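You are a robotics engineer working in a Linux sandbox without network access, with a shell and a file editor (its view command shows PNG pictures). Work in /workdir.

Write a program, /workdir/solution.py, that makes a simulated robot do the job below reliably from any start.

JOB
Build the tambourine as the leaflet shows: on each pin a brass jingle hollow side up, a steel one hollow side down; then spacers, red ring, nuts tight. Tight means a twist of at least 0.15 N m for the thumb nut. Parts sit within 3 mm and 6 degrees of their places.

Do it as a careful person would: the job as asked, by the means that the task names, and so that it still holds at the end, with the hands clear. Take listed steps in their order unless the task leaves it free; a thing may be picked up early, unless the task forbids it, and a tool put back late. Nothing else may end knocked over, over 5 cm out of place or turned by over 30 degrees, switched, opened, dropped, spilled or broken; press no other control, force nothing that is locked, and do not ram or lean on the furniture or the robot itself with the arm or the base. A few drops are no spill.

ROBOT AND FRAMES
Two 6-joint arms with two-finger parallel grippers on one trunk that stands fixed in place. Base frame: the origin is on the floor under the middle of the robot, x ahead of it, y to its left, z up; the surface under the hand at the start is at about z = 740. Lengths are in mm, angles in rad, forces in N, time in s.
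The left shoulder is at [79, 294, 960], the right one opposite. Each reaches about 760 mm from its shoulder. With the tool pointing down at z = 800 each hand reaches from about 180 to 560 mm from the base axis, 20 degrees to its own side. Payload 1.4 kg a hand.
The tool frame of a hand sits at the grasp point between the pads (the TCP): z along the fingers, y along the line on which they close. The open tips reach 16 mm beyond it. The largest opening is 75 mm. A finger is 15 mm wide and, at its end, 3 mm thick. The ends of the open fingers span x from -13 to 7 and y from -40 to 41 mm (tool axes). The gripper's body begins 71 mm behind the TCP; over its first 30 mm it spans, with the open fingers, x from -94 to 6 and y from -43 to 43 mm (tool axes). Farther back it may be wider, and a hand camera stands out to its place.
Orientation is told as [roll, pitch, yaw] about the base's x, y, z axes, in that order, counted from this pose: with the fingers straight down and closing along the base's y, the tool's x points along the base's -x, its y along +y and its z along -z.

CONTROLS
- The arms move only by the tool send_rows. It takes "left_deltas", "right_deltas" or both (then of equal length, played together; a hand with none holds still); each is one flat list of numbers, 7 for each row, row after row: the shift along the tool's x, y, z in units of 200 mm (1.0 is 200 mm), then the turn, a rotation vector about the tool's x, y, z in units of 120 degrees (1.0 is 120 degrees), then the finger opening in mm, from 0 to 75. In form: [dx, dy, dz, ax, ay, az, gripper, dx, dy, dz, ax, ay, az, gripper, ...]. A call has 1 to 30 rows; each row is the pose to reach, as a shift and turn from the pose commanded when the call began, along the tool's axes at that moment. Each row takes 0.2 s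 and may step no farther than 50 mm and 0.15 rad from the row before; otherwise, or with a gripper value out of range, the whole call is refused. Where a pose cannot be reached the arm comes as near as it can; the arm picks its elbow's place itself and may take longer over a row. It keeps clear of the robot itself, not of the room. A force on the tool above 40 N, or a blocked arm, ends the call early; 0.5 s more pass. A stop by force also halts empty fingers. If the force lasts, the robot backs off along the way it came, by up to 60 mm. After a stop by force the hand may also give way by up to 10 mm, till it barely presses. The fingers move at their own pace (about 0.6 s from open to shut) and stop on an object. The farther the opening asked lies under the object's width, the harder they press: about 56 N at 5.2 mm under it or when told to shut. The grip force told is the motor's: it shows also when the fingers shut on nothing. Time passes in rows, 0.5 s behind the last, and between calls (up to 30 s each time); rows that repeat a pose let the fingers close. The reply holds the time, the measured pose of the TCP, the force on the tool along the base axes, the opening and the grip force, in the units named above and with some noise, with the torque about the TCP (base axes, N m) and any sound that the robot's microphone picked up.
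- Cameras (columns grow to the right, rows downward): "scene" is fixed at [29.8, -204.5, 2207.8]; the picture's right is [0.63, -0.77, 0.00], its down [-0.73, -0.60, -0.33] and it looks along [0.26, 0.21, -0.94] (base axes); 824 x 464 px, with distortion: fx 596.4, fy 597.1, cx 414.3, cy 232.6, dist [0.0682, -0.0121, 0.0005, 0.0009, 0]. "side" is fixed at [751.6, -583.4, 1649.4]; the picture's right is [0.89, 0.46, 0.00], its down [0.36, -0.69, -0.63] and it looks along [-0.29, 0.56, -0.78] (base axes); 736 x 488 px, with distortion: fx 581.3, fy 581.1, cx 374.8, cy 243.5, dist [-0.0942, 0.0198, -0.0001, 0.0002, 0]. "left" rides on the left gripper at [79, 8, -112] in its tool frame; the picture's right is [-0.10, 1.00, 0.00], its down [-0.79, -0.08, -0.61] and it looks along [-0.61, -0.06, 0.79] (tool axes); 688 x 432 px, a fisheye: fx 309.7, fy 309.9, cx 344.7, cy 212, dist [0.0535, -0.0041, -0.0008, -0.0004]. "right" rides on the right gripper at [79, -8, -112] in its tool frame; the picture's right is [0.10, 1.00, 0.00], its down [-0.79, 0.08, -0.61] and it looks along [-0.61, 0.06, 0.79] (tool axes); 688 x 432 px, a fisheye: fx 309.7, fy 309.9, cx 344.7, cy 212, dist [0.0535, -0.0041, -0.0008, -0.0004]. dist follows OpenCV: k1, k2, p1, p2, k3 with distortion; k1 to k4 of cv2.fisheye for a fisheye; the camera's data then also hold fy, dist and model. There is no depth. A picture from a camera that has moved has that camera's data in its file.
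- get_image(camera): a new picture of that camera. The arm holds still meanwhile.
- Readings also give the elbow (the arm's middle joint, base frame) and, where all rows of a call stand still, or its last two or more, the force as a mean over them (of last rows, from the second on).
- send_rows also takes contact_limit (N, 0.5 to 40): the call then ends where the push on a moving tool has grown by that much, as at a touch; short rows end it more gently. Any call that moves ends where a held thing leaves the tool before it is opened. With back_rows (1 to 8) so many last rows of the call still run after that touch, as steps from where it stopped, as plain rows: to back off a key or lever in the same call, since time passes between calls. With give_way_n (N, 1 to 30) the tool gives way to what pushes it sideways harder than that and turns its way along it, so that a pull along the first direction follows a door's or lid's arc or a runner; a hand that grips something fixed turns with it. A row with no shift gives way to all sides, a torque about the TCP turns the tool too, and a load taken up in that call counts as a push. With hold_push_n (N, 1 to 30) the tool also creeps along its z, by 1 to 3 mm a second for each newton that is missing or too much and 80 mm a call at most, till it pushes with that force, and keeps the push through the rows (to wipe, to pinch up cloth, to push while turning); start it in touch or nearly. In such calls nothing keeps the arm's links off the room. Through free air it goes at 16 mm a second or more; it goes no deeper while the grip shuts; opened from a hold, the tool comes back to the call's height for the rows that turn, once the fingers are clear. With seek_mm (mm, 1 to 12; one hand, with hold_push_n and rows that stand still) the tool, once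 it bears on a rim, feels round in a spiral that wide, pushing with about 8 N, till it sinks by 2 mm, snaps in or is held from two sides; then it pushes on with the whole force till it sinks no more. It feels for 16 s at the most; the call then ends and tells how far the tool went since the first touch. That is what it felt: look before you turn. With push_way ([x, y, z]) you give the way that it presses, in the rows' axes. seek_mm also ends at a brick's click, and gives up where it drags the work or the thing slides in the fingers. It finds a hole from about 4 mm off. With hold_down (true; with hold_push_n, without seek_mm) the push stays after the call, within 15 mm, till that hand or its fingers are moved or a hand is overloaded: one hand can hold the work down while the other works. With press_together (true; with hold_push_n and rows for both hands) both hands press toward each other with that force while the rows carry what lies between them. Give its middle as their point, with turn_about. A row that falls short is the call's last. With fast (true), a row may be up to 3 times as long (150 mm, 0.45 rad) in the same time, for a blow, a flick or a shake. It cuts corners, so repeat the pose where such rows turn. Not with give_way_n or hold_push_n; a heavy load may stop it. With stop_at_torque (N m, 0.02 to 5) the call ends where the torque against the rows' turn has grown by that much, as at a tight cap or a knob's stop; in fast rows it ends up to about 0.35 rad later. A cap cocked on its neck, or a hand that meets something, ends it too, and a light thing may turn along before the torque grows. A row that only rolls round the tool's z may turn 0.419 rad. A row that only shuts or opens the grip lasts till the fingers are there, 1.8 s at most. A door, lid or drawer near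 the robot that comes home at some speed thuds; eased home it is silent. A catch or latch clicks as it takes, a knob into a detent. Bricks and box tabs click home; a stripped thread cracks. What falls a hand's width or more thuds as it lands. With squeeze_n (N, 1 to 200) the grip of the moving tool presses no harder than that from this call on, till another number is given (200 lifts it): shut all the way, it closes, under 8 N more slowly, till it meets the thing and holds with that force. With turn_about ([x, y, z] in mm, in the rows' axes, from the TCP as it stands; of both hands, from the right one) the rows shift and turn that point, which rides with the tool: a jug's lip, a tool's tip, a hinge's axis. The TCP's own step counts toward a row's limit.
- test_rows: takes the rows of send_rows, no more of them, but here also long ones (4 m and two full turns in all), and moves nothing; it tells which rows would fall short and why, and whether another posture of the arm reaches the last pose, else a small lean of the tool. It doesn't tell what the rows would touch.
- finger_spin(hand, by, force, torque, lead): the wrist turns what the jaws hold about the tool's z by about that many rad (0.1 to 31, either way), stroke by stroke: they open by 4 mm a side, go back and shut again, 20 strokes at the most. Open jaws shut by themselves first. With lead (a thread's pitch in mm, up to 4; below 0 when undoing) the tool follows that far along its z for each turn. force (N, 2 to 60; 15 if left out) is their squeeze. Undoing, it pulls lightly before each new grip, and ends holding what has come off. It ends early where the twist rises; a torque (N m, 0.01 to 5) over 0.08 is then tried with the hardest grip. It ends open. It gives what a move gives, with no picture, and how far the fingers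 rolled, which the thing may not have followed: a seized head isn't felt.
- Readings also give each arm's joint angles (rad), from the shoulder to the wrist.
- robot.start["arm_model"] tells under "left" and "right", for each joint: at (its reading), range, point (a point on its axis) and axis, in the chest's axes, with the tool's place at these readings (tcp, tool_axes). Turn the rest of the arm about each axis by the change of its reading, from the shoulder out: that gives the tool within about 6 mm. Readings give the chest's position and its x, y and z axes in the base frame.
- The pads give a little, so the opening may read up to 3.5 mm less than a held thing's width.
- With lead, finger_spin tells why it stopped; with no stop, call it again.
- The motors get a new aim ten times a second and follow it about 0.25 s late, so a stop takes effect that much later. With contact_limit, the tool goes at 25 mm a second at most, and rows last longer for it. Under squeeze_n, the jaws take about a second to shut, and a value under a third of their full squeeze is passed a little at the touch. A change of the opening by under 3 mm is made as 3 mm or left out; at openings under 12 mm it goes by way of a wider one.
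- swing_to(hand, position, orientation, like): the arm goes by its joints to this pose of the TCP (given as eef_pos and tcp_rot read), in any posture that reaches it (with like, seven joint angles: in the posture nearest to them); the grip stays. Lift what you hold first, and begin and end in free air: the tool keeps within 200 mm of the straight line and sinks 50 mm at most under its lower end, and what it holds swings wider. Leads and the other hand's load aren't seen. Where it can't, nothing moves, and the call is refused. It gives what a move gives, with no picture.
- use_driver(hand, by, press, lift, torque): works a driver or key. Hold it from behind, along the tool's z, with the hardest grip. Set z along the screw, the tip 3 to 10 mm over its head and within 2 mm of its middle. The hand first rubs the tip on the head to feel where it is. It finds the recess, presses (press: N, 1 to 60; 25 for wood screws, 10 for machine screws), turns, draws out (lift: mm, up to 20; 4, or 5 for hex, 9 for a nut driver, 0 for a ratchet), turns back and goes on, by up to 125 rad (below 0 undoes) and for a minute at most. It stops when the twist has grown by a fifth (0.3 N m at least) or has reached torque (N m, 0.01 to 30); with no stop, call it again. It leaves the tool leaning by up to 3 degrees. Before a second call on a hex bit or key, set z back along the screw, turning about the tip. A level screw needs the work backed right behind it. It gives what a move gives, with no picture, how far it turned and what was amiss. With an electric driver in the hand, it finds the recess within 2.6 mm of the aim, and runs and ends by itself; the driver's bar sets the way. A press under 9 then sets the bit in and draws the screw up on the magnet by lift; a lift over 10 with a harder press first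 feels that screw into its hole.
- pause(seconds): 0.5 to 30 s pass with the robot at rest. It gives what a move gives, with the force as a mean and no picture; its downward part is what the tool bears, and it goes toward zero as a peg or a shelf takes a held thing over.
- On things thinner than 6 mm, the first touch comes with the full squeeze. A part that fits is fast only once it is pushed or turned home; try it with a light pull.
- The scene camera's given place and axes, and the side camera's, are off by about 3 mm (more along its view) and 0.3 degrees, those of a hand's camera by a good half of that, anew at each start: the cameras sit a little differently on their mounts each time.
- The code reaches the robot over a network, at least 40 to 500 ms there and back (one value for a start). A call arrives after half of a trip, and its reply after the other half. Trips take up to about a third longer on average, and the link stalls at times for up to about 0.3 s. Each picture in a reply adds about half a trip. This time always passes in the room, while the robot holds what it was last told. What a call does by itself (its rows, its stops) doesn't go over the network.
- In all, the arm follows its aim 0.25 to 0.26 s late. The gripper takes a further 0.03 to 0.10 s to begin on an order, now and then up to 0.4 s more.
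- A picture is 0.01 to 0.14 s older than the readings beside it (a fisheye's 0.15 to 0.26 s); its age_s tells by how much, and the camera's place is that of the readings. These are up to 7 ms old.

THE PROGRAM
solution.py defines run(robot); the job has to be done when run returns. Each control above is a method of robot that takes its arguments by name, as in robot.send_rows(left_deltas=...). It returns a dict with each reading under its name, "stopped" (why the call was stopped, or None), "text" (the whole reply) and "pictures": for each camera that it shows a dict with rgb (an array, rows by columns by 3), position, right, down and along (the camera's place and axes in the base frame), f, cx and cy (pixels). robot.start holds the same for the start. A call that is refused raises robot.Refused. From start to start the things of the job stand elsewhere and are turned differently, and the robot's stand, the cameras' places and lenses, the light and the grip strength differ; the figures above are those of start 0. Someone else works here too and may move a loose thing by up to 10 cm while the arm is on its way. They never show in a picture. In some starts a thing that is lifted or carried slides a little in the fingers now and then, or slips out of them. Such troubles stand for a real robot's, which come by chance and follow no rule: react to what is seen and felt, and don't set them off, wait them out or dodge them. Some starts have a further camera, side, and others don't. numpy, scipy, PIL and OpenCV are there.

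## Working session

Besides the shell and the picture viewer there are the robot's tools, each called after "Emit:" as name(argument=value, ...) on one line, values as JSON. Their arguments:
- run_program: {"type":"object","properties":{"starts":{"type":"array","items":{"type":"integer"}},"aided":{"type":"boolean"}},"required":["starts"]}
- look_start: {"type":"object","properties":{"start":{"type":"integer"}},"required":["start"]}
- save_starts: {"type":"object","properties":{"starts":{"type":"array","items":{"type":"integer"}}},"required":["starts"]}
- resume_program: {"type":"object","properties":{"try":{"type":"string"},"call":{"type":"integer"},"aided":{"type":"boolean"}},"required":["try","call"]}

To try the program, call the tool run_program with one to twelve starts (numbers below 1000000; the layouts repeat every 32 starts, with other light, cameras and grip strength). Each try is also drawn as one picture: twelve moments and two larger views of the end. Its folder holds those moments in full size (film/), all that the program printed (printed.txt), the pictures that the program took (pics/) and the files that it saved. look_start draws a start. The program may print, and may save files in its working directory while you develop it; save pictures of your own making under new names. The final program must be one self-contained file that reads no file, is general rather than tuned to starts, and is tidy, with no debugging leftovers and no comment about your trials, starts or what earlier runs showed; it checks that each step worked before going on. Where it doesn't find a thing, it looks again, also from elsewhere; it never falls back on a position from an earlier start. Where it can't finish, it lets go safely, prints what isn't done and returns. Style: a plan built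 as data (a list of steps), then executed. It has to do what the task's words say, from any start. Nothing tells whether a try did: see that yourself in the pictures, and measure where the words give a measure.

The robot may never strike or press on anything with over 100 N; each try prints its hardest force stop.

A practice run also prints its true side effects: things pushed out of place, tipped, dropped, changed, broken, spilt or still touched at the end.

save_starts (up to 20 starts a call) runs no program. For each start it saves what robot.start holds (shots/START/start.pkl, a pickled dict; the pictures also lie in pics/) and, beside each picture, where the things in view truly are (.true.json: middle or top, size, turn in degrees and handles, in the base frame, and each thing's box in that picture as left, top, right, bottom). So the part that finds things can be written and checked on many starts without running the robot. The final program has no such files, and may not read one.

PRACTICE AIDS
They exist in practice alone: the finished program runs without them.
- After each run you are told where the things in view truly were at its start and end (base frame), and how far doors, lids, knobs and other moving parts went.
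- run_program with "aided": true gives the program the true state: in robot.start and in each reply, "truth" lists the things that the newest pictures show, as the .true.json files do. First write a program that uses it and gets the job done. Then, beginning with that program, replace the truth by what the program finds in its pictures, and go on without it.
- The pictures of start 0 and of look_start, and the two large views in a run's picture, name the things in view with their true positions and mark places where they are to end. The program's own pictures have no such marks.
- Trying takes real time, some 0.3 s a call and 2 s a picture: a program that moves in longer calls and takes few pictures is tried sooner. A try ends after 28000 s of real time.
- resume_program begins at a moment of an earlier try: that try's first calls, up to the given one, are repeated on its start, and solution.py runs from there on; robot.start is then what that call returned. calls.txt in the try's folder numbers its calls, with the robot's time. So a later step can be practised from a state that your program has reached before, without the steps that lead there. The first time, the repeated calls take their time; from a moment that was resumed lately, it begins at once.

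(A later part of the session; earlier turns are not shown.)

```bash
cd /workdir && cat src/40_arm.py
```

```text
# -------------------------------------------------------------------------------------------- arms

SHOULDER, WRIST, FINE = np.array([0, 1, 0, 0, 0, 0]), np.array([0, 0, 0, 0, 1, 1]), [1, 4, 5]
# A landmark's name, the joints' readings, the camera's place and axes as they were reckoned, and the pose seen.
Sighting = namedtuple("Sighting", "name q p R pose")


class Arm:
    """One arm. Poses are true ones: the joints' readings are put right by what the camera has shown."""

    FRICTION = np.array([0.009, 0.022, 0.013, 0.012, 0.013, 0.011])
    FLEX = np.array([0, 0.9, 1.8, 10.5, 8, 0]) / 1000
    ZERO_SPREAD = np.array([0.008, 0.008, 0.008, 0.07, 0.07, 0.07])
    RUN_UP = np.array([0.020, 0.050, 0.040, 0.040, 0.030, 0.030])

    def __init__(self, robot, side):
        start = robot.start
        self.robot, self.side = robot, side
        self.chain = Chain(start["arm_model"][side], np.array(start["chest position"]))
        self.shoulder = self.chain.points[0]
        self.zero, self.flex, self.offset = -self.FLEX * self.chain.load(self.chain.rest), self.FLEX, np.zeros(3)
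        self.take(start)
        self.aim, self.grip, self.adrift = self.q.copy(), 75.0, True
        view, (p, R) = View(start["pictures"][side]), self.chain.pose(self.q)
        self.told_mount = self.mount = R.T @ (view.p - p), R.T @ view.R
        self.lags, self.sightings, self.held = [], [], None
        self.lens = view
        view.p, view.R = self.mount
        for body in gripper_bodies(45):
            view.cover(view.free, body, 5)

    def take(self, reply):
        """Note a reply's readings. The tool's place is read more finely than the joints, and refines them."""
        q = np.array(reply[self.side + "_joint angles"])[Chain.USED]
        p, _, rates = self.chain.jacobian(q)
        rates = rates[:3]
        self.q = q + rates.T @ np.linalg.solve(rates @ rates.T + 1e3 * np.eye(3), reply[self.side + "_eef_pos"] - p)
        self.opening = reply[self.side + "_opening"]
        self.force, self.torque = (np.array(reply[self.side + key]) for key in ("_force", "_torque"))
        CLOCK[0] = reply["clock"]  # DEV
        return reply

    def true(self, q):
        """The joints' true angles at these readings: their zeros are off, and they bend under the arm's weight."""
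        return q + self.zero + self.flex * self.chain.load(q)

    def pose(self, q=None):
        p, R = self.chain.pose(self.true(self.q if q is None else q))
        return p + self.offset, R

    def skeleton(self, q):
        """The tool's true position and axes, and the joints' true places."""
        p, R, joints, _ = self.chain.frames(self.true(q))
        return p + self.offset, R, joints + self.offset

    def rates(self, q, local=np.zeros(3)):
        """How far a point of the tool moves for each radian of each joint."""
        return self.chain.jacobian(self.true(q), local)[2][:3]

    def point(self, local, q=None):
        p, R = self.pose(q)
        return p + local @ R.T

    def facing(self, heading):
        """An easy posture with the arm pointing this way and the fingers down."""
        more = wrap(heading - bearing(self.chain.points[3] - self.shoulder)) * self.chain.axes[0, 2]
        return np.array([self.chain.rest[0] + more, 0.4, 1.65, 1.09, np.pi / 2, 0])

    def joints_for(self, p, R, near=None, margin=0.03):
        """Readings at which the tool truly has this pose, or None if it is out of reach."""
        near = self.facing(bearing(p - self.shoulder)) if near is None else near
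        true, miss = self.chain.solve(p - self.offset, R, self.true(near), -0.2)
        q = 2 * true - self.true(true)
        q += true - self.true(q)
        inside = (q > self.chain.range[:, 0] + margin).all() and (q < self.chain.range[:, 1] - margin).all()
        return q if miss < 0.5 and inside else None

    def at_ease(self, p, R, margin):
        """Readings for a pose from which the hand can also go straight up and a little outward, or None."""
        q = self.joints_for(p, R, margin=margin)
        beyond = p + 25 * UP + 22 * ray(bearing(p - self.shoulder))
        return q if q is not None and self.joints_for(beyond, R, q) is not None else None

    def lag(self, q, way):
        """How far each joint stays behind its aim after turning this way; with no way, its sag."""
        sides = []
        for sign in (1, -1):
            total, weight = 0.03 * sign * self.FRICTION, np.full(6, 0.03)
            for age, (where, ways, lag) in enumerate(self.lags[::-1]):
                share = (ways == sign) * 0.95 ** age * (np.exp(-norm(where[1:5] - q[1:5]) / 0.12) + 0.02)
                total, weight = total + share * lag, weight + share
            sides.append(total / weight)
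        return np.where(way > 0, sides[0], np.where(way < 0, sides[1], (sides[0] + sides[1]) / 2))

    def play(self, aims, grip=None, **options):
        """Send joint aims as rows. Steps too long for one row are split."""
        self.grip = self.grip if grip is None else float(np.clip(grip, 0, 75))
        low, high = self.chain.range.T
        rows, last = [], self.aim
        for aim in np.clip(aims, low + 0.003, high - 0.003):
            (p0, R0), (p1, R1) = self.chain.pose(last), self.chain.pose(aim)
            parts = int(max(norm(p1 - p0) / 46, norm(turn_of(R0.T @ R1)) / 0.143) / (2.8 if "fast" in options else 1)) + 1
            rows += [last + (aim - last) * k / parts for k in range(1, parts + 1)]
            last = aim
        while rows:
            count = len(rows) if len(rows) <= 30 else min(30, len(rows) - 16)
            (p0, R0), deltas = self.chain.pose(self.aim), []
            for aim in rows[:count]:
                p, R = self.chain.pose(aim)
                deltas += [*(R0.T @ (p - p0) / 200), *(turn_of(R0.T @ R) / np.radians(120)), self.grip]
            reply = self.take(self.robot.send_rows(**{self.side + "_deltas": [float(d) for d in deltas]}, **options))
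            self.aim, rows = aim, rows[count:]
            if reply["stopped"] or "out of reach" in reply["text"]:
                self.aim, self.adrift = self.q.copy(), True
                say("ADRIFT", self.side, reply["stopped"], repr(reply["text"][-300:]))  # DEV
                if "left the tool" in (reply["stopped"] or ""):
                    self.held = None
                if reply["stopped"] and "torque grew" not in reply["stopped"]:
                    raise Trouble(f"the {self.side} hand stopped: {reply['stopped']}")
                break
        return reply

    def anchor(self):
        """In free air, make the commanded pose known again after a call that left it unknown."""
        if self.adrift:
            self.aim = self.q.copy()
            p, R = self.chain.pose(self.aim)
            with contextlib.suppress(self.robot.Refused):
                self.take(self.robot.swing_to(
                    hand=self.side, position=p.tolist(), like=np.insert(self.aim, 2, 0).tolist(),
                    orientation=Rotation.from_matrix(R @ FINGERS_DOWN).as_euler("xyz").tolist()))
                self.adrift = False

    def follow(self, path, grip=None, settle=4, **options):
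        """Run along joint waypoints, leading each joint by its friction; then ease the leads off."""
        path = np.array([self.q, *path])
        steps, goal = np.diff(path, axis=0), path[-1]
        forth, back, sag = (self.lag(goal, np.full(6, way)) for way in (1, -1, 0))
        way, aims = np.zeros(6), []
        for index, step in enumerate(steps):
            ahead = path[min(index + 3, len(steps))] - path[index]
            way = np.where((np.abs(ahead) > 0.002) & (ahead * step > 0), np.sign(step), way)
            aims.append(path[index + 1] + np.where(way > 0, forth, np.where(way < 0, back, sag)))
        self.way, self.lead = way, aims[-1]
        return self.play(aims + ([aims[-1]] * settle + [goal + sag] if settle else []), grip, **options)

    def line(self, p, R, step, start=None):
        """Joint waypoints along the straight line to a pose."""
        q = self.q if start is None else start
        p0, R0 = self.pose(q)
        swing = turn_of(R0.T @ R)
        count = int(max(norm(p - p0) / step, norm(swing) / 0.12)) + 1
        path = []
        for k in range(1, count + 1):
            q = self.joints_for(p0 + (p - p0) * k / count, R0 @ turn(swing * k / count), q, 0)
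            if q is None:
                raise Trouble(f"the {self.side} hand cannot reach {np.round(p)}")
            path.append(q)
        return path

    def upward(self, q, by, step=35.0):
        """Joint waypoints straight up; where the arm is at its stretch, the shoulder alone lifts the hand."""
        count, path = int(by / step) + 1, []
        for _ in range(count):
            p, R = self.pose(q)
            straight = self.joints_for(p + by / count * UP, R, q)
            if straight is None or norm(straight - q) > 0.4:
                straight = q + SHOULDER * by / count / self.rates(q)[2, 1]
            q = straight
            path.append(q)
        return path

    def move(self, p, R, step=35.0, **options):
        """Go straight to a pose."""
        return self.follow(self.line(p, R, step), **options)

    def rise(self, by, step=35.0, **options):
        return self.follow(self.upward(self.q, by, step), **{"settle": 0, **options})

    def circle(self, centre, by, shift, step=0.13):
        """Joint waypoints that turn the hand clockwise about an upright axis while that shifts, as far as they can."""
        (p, R), count, path = self.pose(), int(abs(by) / step) + 1, [self.q]
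        for k in range(1, count + 1):
            swing = turn(-by * k / count * UP)
            q = self.joints_for(centre + swing @ (p - centre) + shift * k / count, swing @ R, path[-1], 0.05)
            if q is None:
                break
            path.append(q)
        return path[1:]

    def route(self, goal):
        """Joint waypoints that rise clear of the parts, cross over and come down on the goal."""
        if self.adrift:
            if self.pose()[0][2] < CROSSING - 30:
                self.rise(CROSSING - 20 - self.pose()[0][2])
            self.anchor()
        (p0, R0), (p1, R1) = self.pose(), self.pose(goal)
        if gap(p0, p1) < 30 and norm(turn_of(R0.T @ R1)) < 0.3 and p0[2] > p1[2] - 10:
            return [self.q + (goal - self.q) * k / 2 for k in (1, 2)]
        up = self.upward(self.q, CROSSING - p0[2], 40) if p0[2] < CROSSING - 10 else [self.q]
        down = self.upward(goal, CROSSING - p1[2], 30)[::-1] if p1[2] < CROSSING - 10 else []
        start, end = up[-1], (down + [goal])[0]
        count = int(max(norm(p1 - p0) / 40, np.abs(end - start).max() / 0.125)) + 1
        return up + [start + (end - start) * k / count for k in range(1, count)] + down + [goal]

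    def reach(self, p, R):
        goal = self.joints_for(p, R)
        if goal is None:
            raise Trouble(f"the {self.side} hand cannot reach {np.round(p)}")
        return goal

    def travel(self, p, R, **options):
        """Go to a pose over the top of everything."""
        return self.follow(self.route(self.reach(p, R)), **options)

    def approach(self, p, R, drop=25.0, learn=True, **options):
        """Come down on a pose slowly, every joint after a run-up of its own, so that its lag is known."""
        goal = self.reach(p, R)
        rates = self.rates(goal)
        back = self.upward(goal, drop)[-1] - goal
        signs = np.where(np.abs(back) > self.RUN_UP / 2, np.sign(back), 0)
        ways = [np.where(signs, signs, way) for way in itertools.product((1, -1), repeat=6)]
        back = min((way * np.maximum(np.abs(back), self.RUN_UP) for way in ways),
                   key=lambda back: norm(rates @ back - drop * UP))
        reply = self.follow(self.route(goal + back) + [goal + back * k / 7 for k in range(7, -1, -1)], **options)
        if learn and not self.adrift:
            self.lags = self.lags[-40:] + [(goal, self.way, self.lead - self.q)]
        say("  approach", self.side, (self.q - goal) * 1000, self.pose()[0] - p)  # DEV
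        return reply

    def swing_onto(self, local, target, joints=FINE):
        """Joint angles that bring points of the tool nearest to their targets by these joints alone."""
        q, points = self.q.copy(), np.atleast_2d(local)
        weight = np.tile([1, 1, 0.3], len(points))
        for _ in range(4):
            rates = np.vstack([self.rates(q, point)[:, joints] for point in points])
            q[joints] += np.linalg.lstsq(rates * weight[:, None], (target - self.point(local, q)).ravel() * weight,
                                         rcond=None)[0]
        return q

    def shift(self, change, rows=1, hold=4, relax=True):
        """Turn some joints by so much and leave the others at rest in the middle of their friction."""
        rest = self.q + self.lag(self.q, 0 * change)
        rest = np.clip(self.aim, rest - 0.4 * self.FRICTION, rest + 0.4 * self.FRICTION)
        led = np.where(change, self.q + self.lag(self.q, np.sign(change)), rest)
        aims = [led + change * k / rows for k in range(1, rows + 1)] + [led + change] * hold
        return self.play(aims + [np.where(change, self.q + change + self.lag(self.q, 0 * change), rest)] * relax)

    def line_up(self, local, target):
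        """Turn the wrist till the shoulder's arc leads points of the tool through their targets."""
        for slack in (0.3, 0.45, 0.6, 0.8):
            change = (self.swing_onto(local, target) - self.q) * WRIST
            rates = np.array([self.rates(self.q, point) for point in np.atleast_2d(local)])
            misses = rates @ change
            if norm(misses - rates[..., 1] * misses[:, 2].mean() / rates[:, 2, 1].mean(), axis=1).max() < slack:
                break
            change *= np.abs(change) * norm(rates, axis=1).max(0) > 0.2
            before = self.q  # DEV
            self.shift(change)
            say("      nudge", change[4:] * 1000, (self.q - before) * 1000)  # DEV

    def dip(self, local, height, relax=False):
        """Bring a point of the tool to this height by the shoulder alone; what stops it is pressed lightly."""
        by = height - self.point(local)[2]
        return self.shift(SHOULDER * by / self.rates(self.q, local)[2, 1], int(abs(by) / 6) + 1, 2, relax)

    def set_grip(self, opening, rows=5, **options):
        return self.play([self.aim] * rows, opening, **options)

    def look(self):
        """A picture from the hand, with the camera's true place and the gripper blanked out."""
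        reply = self.robot.get_image(camera=self.side)
        view = View(reply["pictures"][self.side])
        view.truth, view.told = reply.get("truth"), (view.p, view.R)  # DEV
        view.q = self.q
        view.tool = p, R = self.pose()
        view.p, view.R = p + R @ self.mount[0], R @ self.mount[1]
        for body in gripper_bodies(self.opening):
            view.cover(view.free, body @ R.T + p, 5)
        return view

    def would_see(self, points, p, R):
        """Which of the points the camera shows past the gripper with the tool at this pose."""
        return sample(self.lens.free, self.lens.pixels((points - p) @ R)[None])[0] > 0.5

    def crowding(self, q, opening, obstacles):
        """How deep (mm) the hand would come into the room's bounds or into upright cylinders (x, y, radius, top)."""
        p, R, joints = self.skeleton(q)
        half, wide = opening / 2, max(opening / 2 + 25, 45)
        side = [(7, half, 17), (-5, half + 3, 17), (7, half + 7, 0), (-20, half + 7, 0), (7, half + 14, -25),
                (-41, half + 14, -25), (8, wide, -63), (-94, wide, -63), (93, 22, -103)]
        body = np.vstack([side, np.multiply(side, [1, -1, 1])]) @ R.T + p
        x, y, z = np.vstack([body, joints[3] + [45, 45, 0], joints[4] + [35, 35, 0], joints[4] - [35, 0, 0]]).T
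        depth = [TABLE + 5 - z[[8, 17]], (200 - x) * (z > 800) * (np.abs(y) < 430),
                 0.2 * (y - 600), 0.2 * (x - 725 - 0.5 * (z - TABLE))]
        for ox, oy, radius, top in obstacles:
            depth.append(np.minimum(radius + 7 - np.hypot(x - ox, y - oy), top + 5 - z))
        return sum(max(0.0, part.max()) for part in depth)

    def calibrate(self, landmarks):
        """Fit the arm's zeros, bending and place and the camera's mount to the sightings of flat-lying rings.

        landmarks maps a name to (Pose, spread of its place in mm). However far the wrist's zeros are off, the
        fingertips are read about right in an easy posture. Gives the refined poses and each sighting's misfit.
        """
        names = [name for name in landmarks if any(name == sighting.name for sighting in self.sightings)]
        slack = np.diag([0.0015, 0.0015, 0.004, 0.8, 0.8, 0.4]) ** 2
        whiten = [np.linalg.cholesky(np.linalg.inv(np.linalg.inv(pose.weight + 1e-4 * np.eye(6)) + slack)).T
                  for *_, pose in self.sightings]
        easy = self.facing(-0.2 * np.sign(self.shoulder[1]))
        easy_load, *loads = (self.chain.load(q) for q in [easy] + [sighting.q for sighting in self.sightings])
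        spread = np.r_[self.ZERO_SPREAD, 0.35 * self.FLEX, [1.6] * 3, [0.003] * 3, 5, 5, 4,
                       np.ravel([[landmarks[name][1]] * 2 + [0.1] for name in names])]

        def unpack(x):
            v = x * spread
            flex = self.FLEX + v[6:12]
            zero = v[:6] - 0.5 * flex * easy_load
            offset = v[18:21] + self.chain.pose(easy)[0] - self.chain.pose(easy + zero + flex * easy_load)[0]
            mount = self.told_mount[0] + v[12:15], turn(v[15:18]) @ self.told_mount[1]
            places = {n: Pose(landmarks[n][0].t + [*m[:2], 0], turn(m[2] * UP) @ landmarks[n][0].R)
                      for n, m in zip(names, v[21:].reshape(-1, 3))}
            return zero, flex, offset, mount, places

        def misses(x):
            zero, flex, offset, mount, places = unpack(x)
            out = []
            for (name, q, eye, axes, pose), white, load in zip(self.sightings, whiten, loads):
                p, R = self.chain.pose(q + zero + flex * load)
                into = axes @ (R @ mount[1]).T
                t = eye + into @ (places[name].t - p - offset - R @ mount[0])
                out.append(white @ np.r_[turn_of(into @ places[name].R @ pose.R.T), t - pose.t])
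            return np.reshape(out, (-1, 6))

        x, weights = np.zeros(len(spread)), 1.0
        for _ in range(2):
            x = least_squares(lambda x: np.r_[x, (weights * misses(x)).ravel()], x, max_nfev=6).x
            weights = (1 + (misses(x) / 2.5) ** 2) ** -0.5
        self.zero, self.flex, self.offset, self.mount, places = unpack(x)
        return places, norm(misses(x), axis=1)
```

```bash
cd /workdir && cat src/50_bench.py
```

```text
# ------------------------------------------------------------------ knowing where everything lies

MIDDLE = np.array([500.0, 50.0, TABLE])
SURE = {"pin ring": 0.45, "red ring": 0.4, "brass jingle": 0.4, "steel jingle": 0.55, "spacer": 0.55, "nut": 0.62}
ROUGH = [0.06, 0.06, 0.06, 20, 20, 20]


def level(pose):
    """The pose of a ring laid flat on the table."""
    return Pose(at_height(pose.t, TABLE), turn(pose.yaw * UP))


def turned_like(pose, yaw, period):
    """The pose turned about its axis by whole periods to come nearest to this yaw."""
    pose.R = pose.R @ turn((yaw + wrap(pose.yaw - yaw, period) - pose.yaw) * UP)
    return pose


def support(pose, votes):
    """The weight of the votes (yaw, weight) that have a ring's studs or wide holes where this pose has them."""
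    return sum(weight for yaw, weight in votes if abs(wrap(yaw - pose.yaw, 3 * POST_STEP)) < POST_STEP / 2)


def voted(pose, votes):
    return max((Pose(pose.t, pose.R @ turn(k * POST_STEP * UP)) for k in (0, 1, -1)),
               key=lambda trial: support(trial, votes))


class Bench:
    """The two arms and what their cameras and the fixed ones know of the work top."""

    def __init__(self, robot):
        self.robot = robot
        self.left, self.right = Arm(robot, "left"), Arm(robot, "right")
        self.cameras = [name for name in ("scene", "side") if name in robot.start["pictures"]]
        self.loose = {kind: [] for kind in LOOKS}
        self.views, self.landmarks = [], {}
        self.ring, self.ring_lost, self.capped = None, False, False
        self.fitted = [[] for _ in range(9)]

    def park(self, arm):
        side = np.sign(arm.shoulder[1])
        place = np.array([210, 420 * side, 960])
        if norm(arm.pose()[0] - place) > 40:
            arm.travel(place, attitude(0.5 * side, 0), settle=0)

    def make_room_for(self, arm):
        self.park(self.left if arm is self.right else self.right)

    def note(self, view, centre=MIDDLE, reach=750.0, kinds=LOOKS):
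        """Add the loose things that a picture shows to those known."""
        for kind in kinds:
            for place, _ in spot(view, kind, centre, reach, SURE[kind]):
                built_in = self.ring and "ring" not in kind and abs(gap(place, self.ring.t) - BOLT_CIRCLE) < 18
                if not built_in:
                    self.forget(kind, place)
                    self.loose[kind].append(place)
        self.views = self.views[-5:] + [view]

    def forget(self, kind, place):
        apart = 150 if "ring" in kind else 30
        self.loose[kind] = [known for known in self.loose[kind] if gap(known, place) > apart]

    def overview(self):
        """Look over the whole top with the fixed cameras, the arms out of their way."""
        for arm in (self.left, self.right):
            self.park(arm)
        self.loose, self.views = {kind: [] for kind in LOOKS}, []
        for camera in self.cameras[::-1]:
            reply = self.robot.get_image(camera=camera)
            view = View(reply["pictures"][camera])
            for arm in (self.left, self.right):
                p, R, joints = arm.skeleton(arm.q)
                hand = p - 90 * R[:, 2]
                for a, b, size in ((*joints[1:3], 45), (*joints[2:4], 45), (joints[3], hand, 70),
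                                   (hand, p, 55), (hand, p + R @ arm.mount[0], 30)):
                    corners = size * np.array(list(itertools.product((1, -1), repeat=3)))
                    view.cover(view.free, np.vstack([a + corners, b + corners]), 1)
            self.note(view)
        say("overview", {k: np.round(v)[:, :2].tolist() for k, v in self.loose.items() if v})  # DEV

    def look_down(self, arm, place, height=930.0):
        """A picture of a place from high up, from as near as the hand can come."""
        way = place - arm.shoulder
        self.make_room_for(arm)
        for radius in np.arange(min(norm(way[:2]) + 10, 560), 150, -30):
            for lean in (0, 0.2, 0.4):
                p, R = at_height(arm.shoulder + radius * ray(bearing(way)), height), attitude(bearing(way), lean)
                q = arm.joints_for(p, R, margin=0.08)
                if q is not None and arm.crowding(q, 75, []) < 3:
                    arm.travel(p, R)
                    return arm.look()
        raise Trouble(f"the {arm.side} hand cannot look at {np.round(place)}")

    def sweep(self, arm, enough):
        """Search the arm's side of the top with its own camera till enough is found."""
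        side = np.sign(arm.shoulder[1])
        for x, y in ((300, 300), (330, 80), (310, 520), (520, 450), (560, 250), (500, 50)):
            if enough():
                return
            place = np.array([x, y * side, TABLE])
            self.note(self.look_down(arm, place), place, 260.0)

    def find(self, arm, kind):
        """The nearest loose thing of a kind; if none is known it is looked for."""
        if not self.loose[kind]:
            self.overview()
            self.sweep(arm, lambda: self.loose[kind])
        if not self.loose[kind]:
            raise Trouble(f"no loose {kind} is to be seen")
        return min(self.loose[kind], key=lambda place: gap(place, arm.shoulder))

    def obstacles(self, around, skip=None):
        """Upright cylinders (x, y, radius, top) for what stands near a place, but for the thing at `skip`."""
        found = []
        for kind, places in self.loose.items():
            for place in places:
                if kind in PARTS:
                    found.append((*place[:2], PARTS[kind].radius, TABLE + PARTS[kind].stored + PARTS[kind].half))
                elif skip is None or gap(place, skip) > 30:
                    found += [(*point[:2], 12, TABLE + BLACK_HEIGHT)
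                              for point in place + BOLT_CIRCLE * ray(np.arange(24) * np.pi / 12)]
        if self.ring and (skip is None or gap(self.ring.t, skip) > 30):
            found += [(*self.ring.post(index, 0)[:2], 5, TABLE + (STUD_TOP if index in STUDS else PIN_TOP))
                      for index in range(9)]
        return [one for one in found if gap(one, around) < 200 and (skip is None or gap(one, skip) > 12)]

    def room(self, ignore=()):
        """Grid points of the top and the width of bare mat round each; the discs in `ignore` count as bare."""
        bare = 0
        for view in self.views:
            mat, free, points = plan_view(view, view.colours["mat"], np.array([400, 200]), TABLE + 4, 400, 4.0)
            steep = norm(points - view.p, axis=2) < 1.8 * (view.p[2] - TABLE)
            bare = bare | ((mat * free > 0.4) & steep)
        bare = cv2.medianBlur(bare.astype(np.uint8), 3)
        for x, y, radius, _ in self.obstacles(np.array([350, 150])) + self.obstacles(np.array([350, 400])):
            bare[np.hypot(points[..., 0] - x, points[..., 1] - y) < radius] = 0
        for place, radius in ignore:
            bare[norm(points[..., :2] - place[:2], axis=2) < radius] = 1
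        return points, 4 * cv2.distanceTransform(bare, cv2.DIST_L2, 5)

    def ring_model(self):
        """Outline, colour test and marks by which the tambourine shows at this stage."""
        bare = 23.0 if any(self.fitted[index] for index in PINS) else 14.0
        posts = [index for index in (STUDS if self.capped else range(9)) if "nut" not in self.fitted[index]]
        hidden = [(BOLT_CIRCLE * ray(index * POST_STEP) + (PARTS[kind].seat + PARTS[kind].half) * UP,
                   PARTS[kind].radius + 3) for index in range(9) for kind in self.fitted[index]]
        if self.capped:
            top = RED_SEAT + RED_HEIGHT
            return (ring_outline(RED_SEAT, top, RED_BEVEL, [disc for disc in hidden if disc[0][2] > top]), red_edge,
                    lambda view, pose: post_marks(view, pose, posts) + hole_marks(view, pose, PINS, top))
        return ring_outline(hidden=hidden), black_edge, lambda view, pose: post_marks(view, pose, posts, bare)

    def seated_marks(self, view, weight):
        """The middles of the topmost parts on the posts, as marks for the fit."""
        marks = []
        for index, kinds in enumerate(self.fitted):
            for kind in kinds[-1:]:
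                seat = BOLT_CIRCLE * ray(index * POST_STEP) + PARTS[kind].seat * UP
                seen = see_part(view, kind, Pose(self.ring.place(seat)), [0.01, 0.01, 0.01, 3, 3, 0.5], (6, 4, 3, 2))
                if seen.share > 0.6 and seen.count > 20:
                    marks.append(([seat] * 2, [view.pixels(seen.t)] * 2, np.eye(2), [weight] * 2))
        return marks

    def see_ring(self, view, covered=False):
        """The tambourine's pose in a hand's picture, or None unless it shows about where it was."""
        outline, test, marks = self.ring_model()
        fixed = [] if self.capped else self.seated_marks(view, 2.0 if covered else 0.6)
        spread = [0.003, 0.003, 0.03, 5, 5, 3.5 if covered or self.capped else 0.8]
        pose = fit(view, outline, test, self.ring, spread, (9, 5, 3, 2, 2), extra=marks, fixed=fixed)
        found = len(marks(view, pose)) + len(fixed)
        say("    ring", round(pose.share, 2), pose.count, found, pose.t - self.ring.t, turn_of(pose.R @ self.ring.R.T) * 57.3)  # DEV
        if pose.share < 0.55 or pose.count + 5 * len(fixed) < 20 or found < 1:
            return None
        self.ring = level(pose)
        return pose

    def lose_ring(self):
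        self.ring_lost = True
        raise Trouble("the tambourine is not where it was")

    def sight(self, view, kind, near, spread):
        """A ring's pose in a hand's picture, wherever it lies near a place, and how sure its turn is."""
        built = kind == "pin ring"
        outline, test, marks = self.ring_model() if built else (RED_OUTLINE, red_edge, hole_marks)
        for place, _ in spot(view, "red ring" if built and self.capped else kind, near, 140.0, 0.12)[:2]:
            pose = fit(view, ring_outline() if built and not self.capped else outline, test, Pose(place), spread,
                       (22, 14, 8, 4, 3))
            if built:
                pose, sure = turn_to_posts(view, pose, STUDS if self.capped else range(9),
                                           23.0 if any(self.fitted) else 14.0)
                pose, sure = turned_like(pose, self.ring.yaw if self.ring else 0, 3 * POST_STEP), sure / 14
            else:
                pose, sure = turn_to_holes(view, pose)
            pose = fit(view, outline, test, pose, spread, (3, 2, 2), extra=marks)
            say("  sight", kind, round(pose.share, 2), pose.count, round(sure, 1), pose.t, turn_of(pose.R)[:2] * 57.3, round(np.degrees(pose.yaw), 1))  # DEV
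            if pose.share > 0.55 and pose.count > 45:
                return pose, sure
        return None, 0.0

    def viewpoints(self, arm, centre):
        """Varied poses from which the hand's camera sees much of a ring."""
        rim = centre + BOLT_CIRCLE * ray(np.arange(18) * np.pi / 9)
        facing, poses = bearing(centre - arm.shoulder), []
        for turned, lean, height in ((0, 0, 880), (1.1, 0, 825), (-1.1, 0, 825), (0, 0.55, 830), (0.6, 0.3, 860),
                                     (-0.6, 0.3, 860), (0, 0, 820)):
            options = []
            for back, more in itertools.product(range(-60, 300, 30), (0, 0.2, 0.4)):
                R = attitude(facing + turned, lean + more)
                p = at_height(centre - back * ray(facing) + 30 * ray(facing + turned), height)
                q = arm.joints_for(p, R, margin=0.12)
                if q is not None and arm.crowding(q, 75, []) < 3:
                    options.append((arm.would_see(rim, p, R).sum() - gap(p, centre) / 40 - 5 * more, back, more, p, R))
            if options and max(options)[0] > 4:
                poses.append(max(options)[3:])
        return poses

    def sightings(self, arm, kind, place):
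        """Look at a ring from one side after another; gives each picture, the pose in it, and how sure its turn is."""
        self.make_room_for(arm)
        for p, R in self.viewpoints(arm, place):
            if arm.joints_for(p, R) is not None:
                arm.approach(p, R, grip=75)
                view = arm.look()
                seen, sure = self.sight(view, kind, place, ROUGH)
                if sure > 0.6:
                    yield view, seen, sure

    def study(self, arm, count, spread):
        """Look at the pin ring from several sides, which gives both its pose and the arm's true geometry."""
        place = self.ring.t if self.ring else self.find(arm, "pin ring")
        name, pose, votes = len(self.landmarks), None, []
        for view, seen, sure in self.sightings(arm, "pin ring", place):
            self.landmarks.setdefault(name, (Pose(place, level(seen).R), spread))
            votes.append((seen.yaw, sure))
            seen = turned_like(seen, self.landmarks[name][0].yaw, POST_STEP)
            arm.sightings.append(Sighting(name, view.q, view.p, view.R, seen))
            places, misfits = arm.calibrate(self.landmarks)
            pose = places[name]
            say("   misfits", misfits, pose.t - place)  # DEV
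            if misfits.max() > 16 or gap(pose.t, place) > 10 + 3 * spread:
                del arm.sightings[-len(votes):]
                arm.calibrate(self.landmarks)
                votes = []
                break
            if len(votes) == count:
                break
        if len(votes) < 2:
            self.loose["pin ring"] = []
            raise Trouble("the pin ring is not where it was seen")
        say("studied", arm.side, pose.t, np.degrees(pose.yaw), arm.zero * 1000, arm.offset)  # DEV
        return voted(pose, votes)

    def locate(self, arm, kind, place):
        """A ring's pose from the hand's pictures, as many as it takes to be sure of its turn."""
        votes = []
        for _, seen, sure in self.sightings(arm, kind, place):
            votes.append((seen.yaw, sure))
            pose = voted(level(seen), votes)
            if support(pose, votes) > 1.2 + 0.5 * sum(sure for _, sure in votes):
                break
        if not votes:
            self.loose[kind] = []
            raise Trouble(f"the {kind} is not where it was seen")
        return pose
```

```bash
cd /workdir && cat src/60_job.py
```

```text
# ------------------------------------------------------------------------------- handling small parts

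PAD = np.array([-1.0, 0.0, 10.0])  # the point between the fingertips at which parts are held
LEANS = np.arange(0, 0.99, 0.06)
WIDE = 9, 7, 5, 3, 2, 2
PECKS = (0, 0), (0, 0), (0, 0), (-2, 0), (2, 0), (0, 1.8), (0, -1.8), (-4, 0), (4, 0)


def tip_drop(R):
    """How far the lowest corner of the fingertips lies below the point at which parts are held."""
    return max(-R[2] @ (np.array([x, 0, 17]) - PAD) for x in (-5, 7))


def hand_at(part, origin, R):
    """The tool's place for holding a part that lies with its origin there, the fingertips clear of the ground."""
    return origin + max(0.0, tip_drop(R) - part.room) * UP - R @ PAD


def jaws_for(part):
    return min(2 * part.radius + 24, 70)


def lean_of(R):
    return np.arccos(np.clip(abs(R[2, 2]), 0, 1))


def carried(frame, pose):
    """The base frame's pose of what has this pose in the frame (position, axes)."""
    return Pose(frame[0] + frame[1] @ pose.t, frame[1] @ pose.R, pose.share, pose.count)


def within(frame, pose):
    """A pose told in the frame (position, axes)."""
    return carried((-frame[1].T @ frame[0], frame[1].T), pose)


def see_part(view, kind, prior, spread, reaches):
    return fit(view, part_outline(kind), EDGES[kind], prior, spread, reaches)


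def see_lying(view, kind, origin, slack):
    """The pose of a part that lies flat near this origin, its distance from the camera unsure by the slack."""
    sight, best = (origin - view.p) / norm(origin - view.p), Pose(origin)
    for deeper in (0, 1.5, -1.5):
        start = Pose(origin + deeper * slack * sight)
        trial = see_part(view, kind, start, [0.01, 0.01, 0.01, slack, slack, slack], WIDE)
        best = trial if trial.share > best.share + 0.05 else best
        if best.share > 0.85:
            break
    return best


def see_in_hand(view, kind, held):
    """The pose in the tool's frame of a part that was held so; it may have slid or turned between the fingers.

    One picture tells little of the part's distance, so it is free to shift one way only: across the line
    of sight, or down where it has slid.
    """
    down, view = -view.tool[1][2], view.told_in(view.tool)
    trust = 0.9 if kind == "steel jingle" else 0.4  # in the hole rather than the outline: steel mirrors what is near

    def seen_from(start, way, spread, tilting):
        frame = np.zeros(3), turn([0, -np.arctan2(way[2], way[0]), 0])
        seen, start = view.told_in(frame), within(frame, start)
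        pose = see_part(seen, kind, start, [tilting, tilting, 0.02, spread, 0.4, 0.05], (4, 3, 2, 2))
        eye = eye_marks(seen, pose, *EYES[kind])
        if eye:
            spread = np.array([1e-4, 1e-4, 1e-4, 3, 3, 0.01])
            centred = adjust(seen, *join(*eye), pose, pose, spread, 3.0)[0]
            if norm(centred.t - pose.t) < 2 * trust:
                pose.t, pose.share = pose.t + trust * (centred.t - pose.t), pose.share + 0.4
        return carried(frame, pose)

    across = np.cross([0, 1, 0], held.t - view.p)
    best = first = seen_from(held, across, 0.7, 0.002 if kind == "steel jingle" else 0.02)
    if first.share < 0.7:
        for slide, tilt in itertools.product((0, 2.5, -2.5, 5, -5, 8), (0, -0.15, 0.15, -0.35, 0.35)):
            trial = seen_from(Pose(held.t + slide * down, turn([0, tilt, 0]) @ held.R), down, 1.5, 0.04)
            trial.share -= 0.3 * abs(tilt)
            best = trial if trial.share > max(best.share, first.share + 0.25) else best
    return best


def coverage(view, colour, pose, inner, outer):
    """How much of a level annulus round the pose shows this colour, as far as the picture shows it."""
    pixels = view.pixels(pose.place(np.linspace(inner, outer, 8)[:, None, None] * ray(np.arange(48) * np.pi / 24)))
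    free = sample(view.free, pixels)
    return (sample(view.colours[colour], pixels) * free).sum() / free.sum() if free.mean() > 0.4 else np.nan


class Handwork(Bench):
    """Taking, putting down and threading jingles, spacers and nuts."""

    def __init__(self, robot):
        super().__init__(robot)
        # How much farther from the camera than they looked the held parts have been; steel glares, and looks large.
        self.depth_errors = {kind: [2.0 if kind == "steel jingle" else 0.0] for kind in PARTS}
        self.depth_error = 0.0

    def grasp_attitude(self, arm, part, origin, lean, opening):
        """The best attitude with this lean for taking or putting down a part, or None."""
        facing, around, options = bearing(origin - arm.shoulder), self.obstacles(origin, origin), []
        for turned in np.arange(-1.8, 1.81, 0.2):
            R = attitude(facing + turned, lean)
            q = arm.at_ease(hand_at(part, origin, R), R, 0.12)
            if q is not None:
                options.append((arm.crowding(q, opening, around) + abs(turned), turned, R))
        return min(options)[2] if options and min(options)[0] < 14 else None

    def post_attitude(self, arm, kind, index, lean, worst=8.0):
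        """The best attitude with this lean for putting a part on a post, or None."""
        part = PARTS[kind]
        origin = self.ring.post(index, part.tip - part.mouth)
        rim = self.ring.t + BOLT_CIRCLE * ray(np.arange(36) * np.pi / 18) + BLACK_HEIGHT * UP
        worth = np.exp(-norm(rim - origin, axis=1) / 120)
        facing, around, options = bearing(origin - arm.shoulder), self.obstacles(origin, origin), []
        for turned in np.arange(-1.8, 1.81, 0.15):
            R = attitude(facing + turned, lean)
            p = origin - R @ PAD
            q = arm.at_ease(p - 10 * UP, R, 1.6 / worst)
            if q is not None:
                roll = norm(np.linalg.pinv(arm.rates(q, PAD)[:, FINE])[2, :2])
                cost = (arm.crowding(q, 2 * part.radius + 10, around) + 60 * roll
                        - 0.5 * worth @ arm.would_see(rim, p + 20 * UP, R) - 3 * turned * (kind == "nut"))
                options += [(cost, turned, R)] if roll < 0.05 else []
        return min(options)[2] if options and min(options)[0] < worst else None

    def least_lean(self, arm, kind, place, index=None):
        """The most upright attitude for taking a part that also serves for putting it on a post, or None."""
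        part = PARTS[kind]
        for lean in LEANS:
            R = self.grasp_attitude(arm, part, at_height(place, TABLE + part.stored), lean, jaws_for(part))
            if R is not None and (index is None or self.post_attitude(arm, kind, index, lean) is not None):
                return R
        return None

    def fetch(self, arm, kind, place, index=None):
        """Pick up the part that lies near a place."""
        part = PARTS[kind]
        opening, origin = jaws_for(part), at_height(place, TABLE + part.stored)
        self.make_room_for(arm)
        for _ in range(4):
            R = self.least_lean(arm, kind, origin, index)
            if R is None:
                raise Trouble(f"the {kind} at {np.round(place)} is out of reach")
            arm.follow(arm.route(arm.upward(arm.reach(hand_at(part, origin, R), R), 35)[-1]), grip=75)
            view = arm.look()
            self.forget(kind, place)
            self.note(view, origin, 130.0, [kind])
            near = [known for known in self.loose[kind] if gap(known, origin) < 130]
            if not near:
                raise Trouble(f"the {kind} is not where it was seen")
            place = min(near, key=lambda known: gap(known, origin))
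            seen = see_lying(view, kind, at_height(place, origin[2]), 7.0)
            t = truth_of(view, kind, origin)  # DEV
            say("  fetch", arm.side, kind, np.round(place[:2]), "lean", round(lean_of(R), 2), round(seen.share, 2), seen.count, seen.t - at_height(place, origin[2]), t and seen.t - t["centre"])  # DEV
            moved, origin = gap(place, origin), seen.t if seen.share > 0.4 else at_height(place, origin[2])
            if moved < 20:
                break
        for slack in (2.0, 2.4, 2.8, 3.2):
            arm.approach(hand_at(part, origin, R), R, grip=opening)
            seen = see_lying(arm.look(), kind, origin, 4.0)
            say("  around", round(seen.share, 2), seen.count, seen.t - origin, arm.pose()[0] - hand_at(part, seen.t, R))  # DEV
            if seen.share < 0.35:
                arm.rise(30, 10)
                raise Trouble(f"the {kind} does not show between the fingers")
            origin = seen.t
            if np.abs(arm.pose()[0] - hand_at(part, origin, R)).max() < slack:
                break
        held = within(arm.pose(), Pose(origin))
        arm.set_grip(0, squeeze_n=40)
        say("  closed", arm.opening, held.t)  # DEV
        if abs(arm.opening - 2 * part.radius + 1) > 3:
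            arm.set_grip(opening)
            arm.rise(30, 10)
            raise Trouble(f"the fingers missed the {kind}")
        arm.held = kind, Pose(held.t * [1, 0, 1], held.R)
        self.depth_error = np.mean(self.depth_errors[kind])
        self.forget(kind, place)
        arm.rise(16, 6)

    def let_go(self, arm, by=12.0):
        """Open the fingers a little and draw the hand away upward."""
        arm.shift(np.zeros(6), hold=0)
        arm.set_grip(arm.opening + by, 4)
        arm.held = None
        arm.rise(30, 10)

    def free_place(self, near, keep_off=()):
        """A bare place for a small part, close to a place, where the left hand reaches straight down."""
        points, room = self.room()
        cost = norm(points[..., :2] - near[:2], axis=2) + 20 * np.clip(50 - room, 0, None)
        cost += 20 * np.clip(norm(points[..., :2] - self.left.shoulder[:2], axis=2) - 430, 0, None)
        cost += 20 * np.clip(300 - points[..., 0], 0, None) + 20 * np.clip(points[..., 1] - 520, 0, None)
        for centre in keep_off:
            cost += 20 * np.clip(165 - norm(points[..., :2] - centre[:2], axis=2), 0, None)
        return at_height(points[np.unravel_index(cost.argmin(), cost.shape)], TABLE)

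    def put_down(self, arm, place):
        """Stand the small part that the hand holds on the mat."""
        kind, held = arm.held
        origin = at_height(place, TABLE + PARTS[kind].fallen)
        R = self.grasp_attitude(arm, PARTS[kind], origin, lean_of(held.R), 2 * PARTS[kind].radius + 12)
        if R is None:
            raise Trouble(f"the {kind} cannot be put down at {np.round(place)}")
        arm.approach(origin + 5 * UP - R @ held.t, R)
        arm.dip(held.t, origin[2] - 2)
        self.loose[kind].append(at_height(arm.point(held.t), TABLE))
        self.let_go(arm)

    def ring_past(self, arm, view):
        """The tambourine's pose from a picture in which the held part hides some of it, or None."""
        part, held = PARTS[arm.held[0]], carried(view.tool, arm.held[1])
        view.cover(view.free, held.place(np.vstack([
            (part.radius + 1) * ray(np.arange(12) * np.pi / 6) + z * UP for z in (-part.half - 1, part.half + 2)])), 2)
        return self.see_ring(view)

    def measure(self, arm, index):
        """From one picture: the held part's mouth (tool frame), the post's tip, and the line of sight."""
        view = arm.look()
        kind, held = arm.held[0], see_in_hand(view, *arm.held)
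        say("    held", round(held.share, 2), held.count, held.t, turn_of(view.tool[1] @ held.R)[:2] * 57.3)  # DEV
        if held.share < 0.35:
            raise Trouble(f"the {kind} does not show between the fingers")
        arm.held = kind, held
        seen, ring = carried(view.tool, held), self.ring_past(arm, view) or self.lose_ring()
        mouth = seen.place(PARTS[kind].mouth * UP)
        sight = (mouth - view.p) / norm(mouth - view.p)
        a, b = truth_of(view, kind, mouth), truth_of(view, "pin ring", mouth)  # DEV
        record(arm=arm.side, kind=kind, index=index, call=CALLS[0], p=view.p, R=view.R, tool=view.tool, opening=arm.opening, seen=seen, ring=ring, fitted=[list(f) for f in self.fitted], a=a, b=b, capped=self.capped)  # DEV
        if a and b and gap(a["centre"], mouth) < 20:  # DEV
            e = (seen.t - ring.post(index, 0)) - (np.array(a["centre"]) - at_height(b["centre"], 740) - (self.ring.post(index, 0) - self.ring.t))  # DEV
            h = ray(bearing(sight))  # DEV
            say("    TRUTH", kind, np.array([e @ h, e @ np.cross(UP, h), e[2]]), round(np.degrees(np.arccos(-sight[2]))))  # DEV
        p, R = view.tool
        return R.T @ (mouth + self.depth_error * sight - p), ring.post(index, PARTS[kind].tip), sight

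    def hover(self, arm, index):
        """Hold the part level over a post, so that the wrist alone can line it up. Gives what measure does."""
        kind, held = arm.held
        part = PARTS[kind]
        attitudes = (self.post_attitude(arm, kind, index, max(lean_of(held.R) + more, 0), worst)
                     for worst in (8, 14) for more in (0, -0.04, 0.04, -0.08, 0.08))
        R = next((R for R in attitudes if R is not None), None)
        if R is None:
            raise Trouble(f"post {index} is out of reach")
        self.make_room_for(arm)
        mouth, tip = held.place(part.mouth * UP), self.ring.post(index, part.tip)
        for _ in range(4):
            touch = arm.reach(tip - R @ mouth, R)
            arm.approach(*arm.pose(touch + SHOULDER * 22 / arm.rates(touch, mouth)[2, 1]), drop=15)
            mouth, tip, sight = self.measure(arm, index)
            axis = R @ arm.held[1].R[:, 2]
            say("   hover", (arm.swing_onto(mouth, tip) - arm.q)[FINE] * 1000, arm.point(mouth) - tip)  # DEV
            if axis[2] < np.cos(0.09):
                R = turn(np.cross(axis, UP)) @ R
            elif (np.abs(arm.swing_onto(mouth, tip) - arm.q)[4:] < [0.04, 0.18]).all():
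                break
        return mouth, tip, sight

    def thread(self, arm, index):
        """Bring the held part's hole over the tip of a post and down onto it, feeling about if it bears on it."""
        kind, part, sunk = arm.held[0], PARTS[arm.held[0]], False
        mouth, tip, sight = self.hover(arm, index)
        ahead = ray(bearing(sight))
        aside = np.cross(UP, ahead)
        for forth, across in PECKS:
            arm.line_up(mouth, tip + forth * ahead + across * aside)
            for push in (9, 13):
                arm.dip(mouth, tip[2] - push)
                e = arm.point(mouth) - tip  # DEV
                say("   dip", push, np.array([e @ ahead, e @ aside, e[2]]), arm.force)  # DEV
                if not 1.5 < tip[2] - arm.point(mouth)[2] < part.sink + 1:
                    break
            view = arm.look()
            expected = carried(view.tool, arm.held[1])
            seen = see_part(view, kind, expected, [0.02, 0.02, 0.01, 0.7, 0.7, 0.7], (3, 2, 2))
            ring = self.ring_past(arm, view)
            offset = arm.point(mouth) - (ring.post(index, part.tip) if ring else tip)
            say("   contact", np.array([offset @ ahead, offset @ aside, offset[2]]), round(seen.share, 2), seen.count, seen.t - expected.t, "depth %.1f" % self.depth_error)  # DEV
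            if offset[2] < -part.sink and abs(offset @ aside) < 2.8 and abs(offset @ ahead) < 4.5:
                if sunk or (seen.share > 0.25 and norm(seen.t - expected.t) < 1.8):
                    self.depth_errors[kind].append(self.depth_error)
                    return
                sunk = True
            elif -3 < offset[2] < 7:
                self.depth_error += 0.9 * offset[2]
            arm.dip(mouth, tip[2] + 14, relax=True)
            before = arm.held[1].t
            mouth, tip, sight = self.measure(arm, index)
            sunk &= norm(arm.held[1].t - before) < 1.5
            if arm.pose()[1][2] @ arm.held[1].R[:, 2] < np.cos(0.14):
                mouth, tip, sight = self.hover(arm, index)
        raise Trouble(f"the {kind} does not go onto post {index}")

    def is_seated(self, arm, kind, index):
        """Whether a picture from the hand shows the part in its place on the post."""
        arm.rise(10, settle=3)
        view = arm.look()
        seat = Pose((self.see_ring(view) or self.ring).post(index, PARTS[kind].seat))
        seen = see_part(view, kind, seat, [0.05, 0.05, 0.01, 3, 3, 1.5], WIDE)
        t = truth_of(view, kind, seat.t)  # DEV
        say("  seated", kind, index, round(seen.share, 2), seen.count, seen.t - seat.t, "brass %.2f" % coverage(view, "brass", seat, 8, 19), t and (t["centre"], t["tilt"], t["foot_top_z"]))  # DEV
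        if kind == "steel jingle":
            return coverage(view, "brass", seat, 8, 19) < 0.06
        return seen.share > 0.4 and norm(seen.t - seat.t) < 6

    def take_for(self, kind, index):
        """Pick up a part for a post, with the hand that has to lean less for it."""
        options = []
        for arm in (self.right, self.left) if "jingle" in kind else (self.left,):
            place = self.find(arm, kind)
            R = self.least_lean(arm, kind, place, index)
            if R is not None:
                options.append((lean_of(R) + 0.15 * len(options), arm.side, arm, place))
        if not options:
            raise Trouble(f"no {kind} is within reach")
        arm, place = min(options)[2:]
        self.fetch(arm, kind, place, index)
        return arm

    def slip_on(self, kind, index):
        """Put a jingle or a spacer on a post."""
        arm = self.right if self.right.held else self.left if self.left.held else self.take_for(kind, index)
        self.thread(arm, index)
        if kind == "spacer":
            p, R = arm.pose()
            arm.move(p - 12 * UP, R, 4, settle=1)
        self.let_go(arm)
        if not self.is_seated(arm, kind, index):
            raise Trouble(f"the {kind} is not on post {index}")
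        self.fitted[index].append(kind)
```

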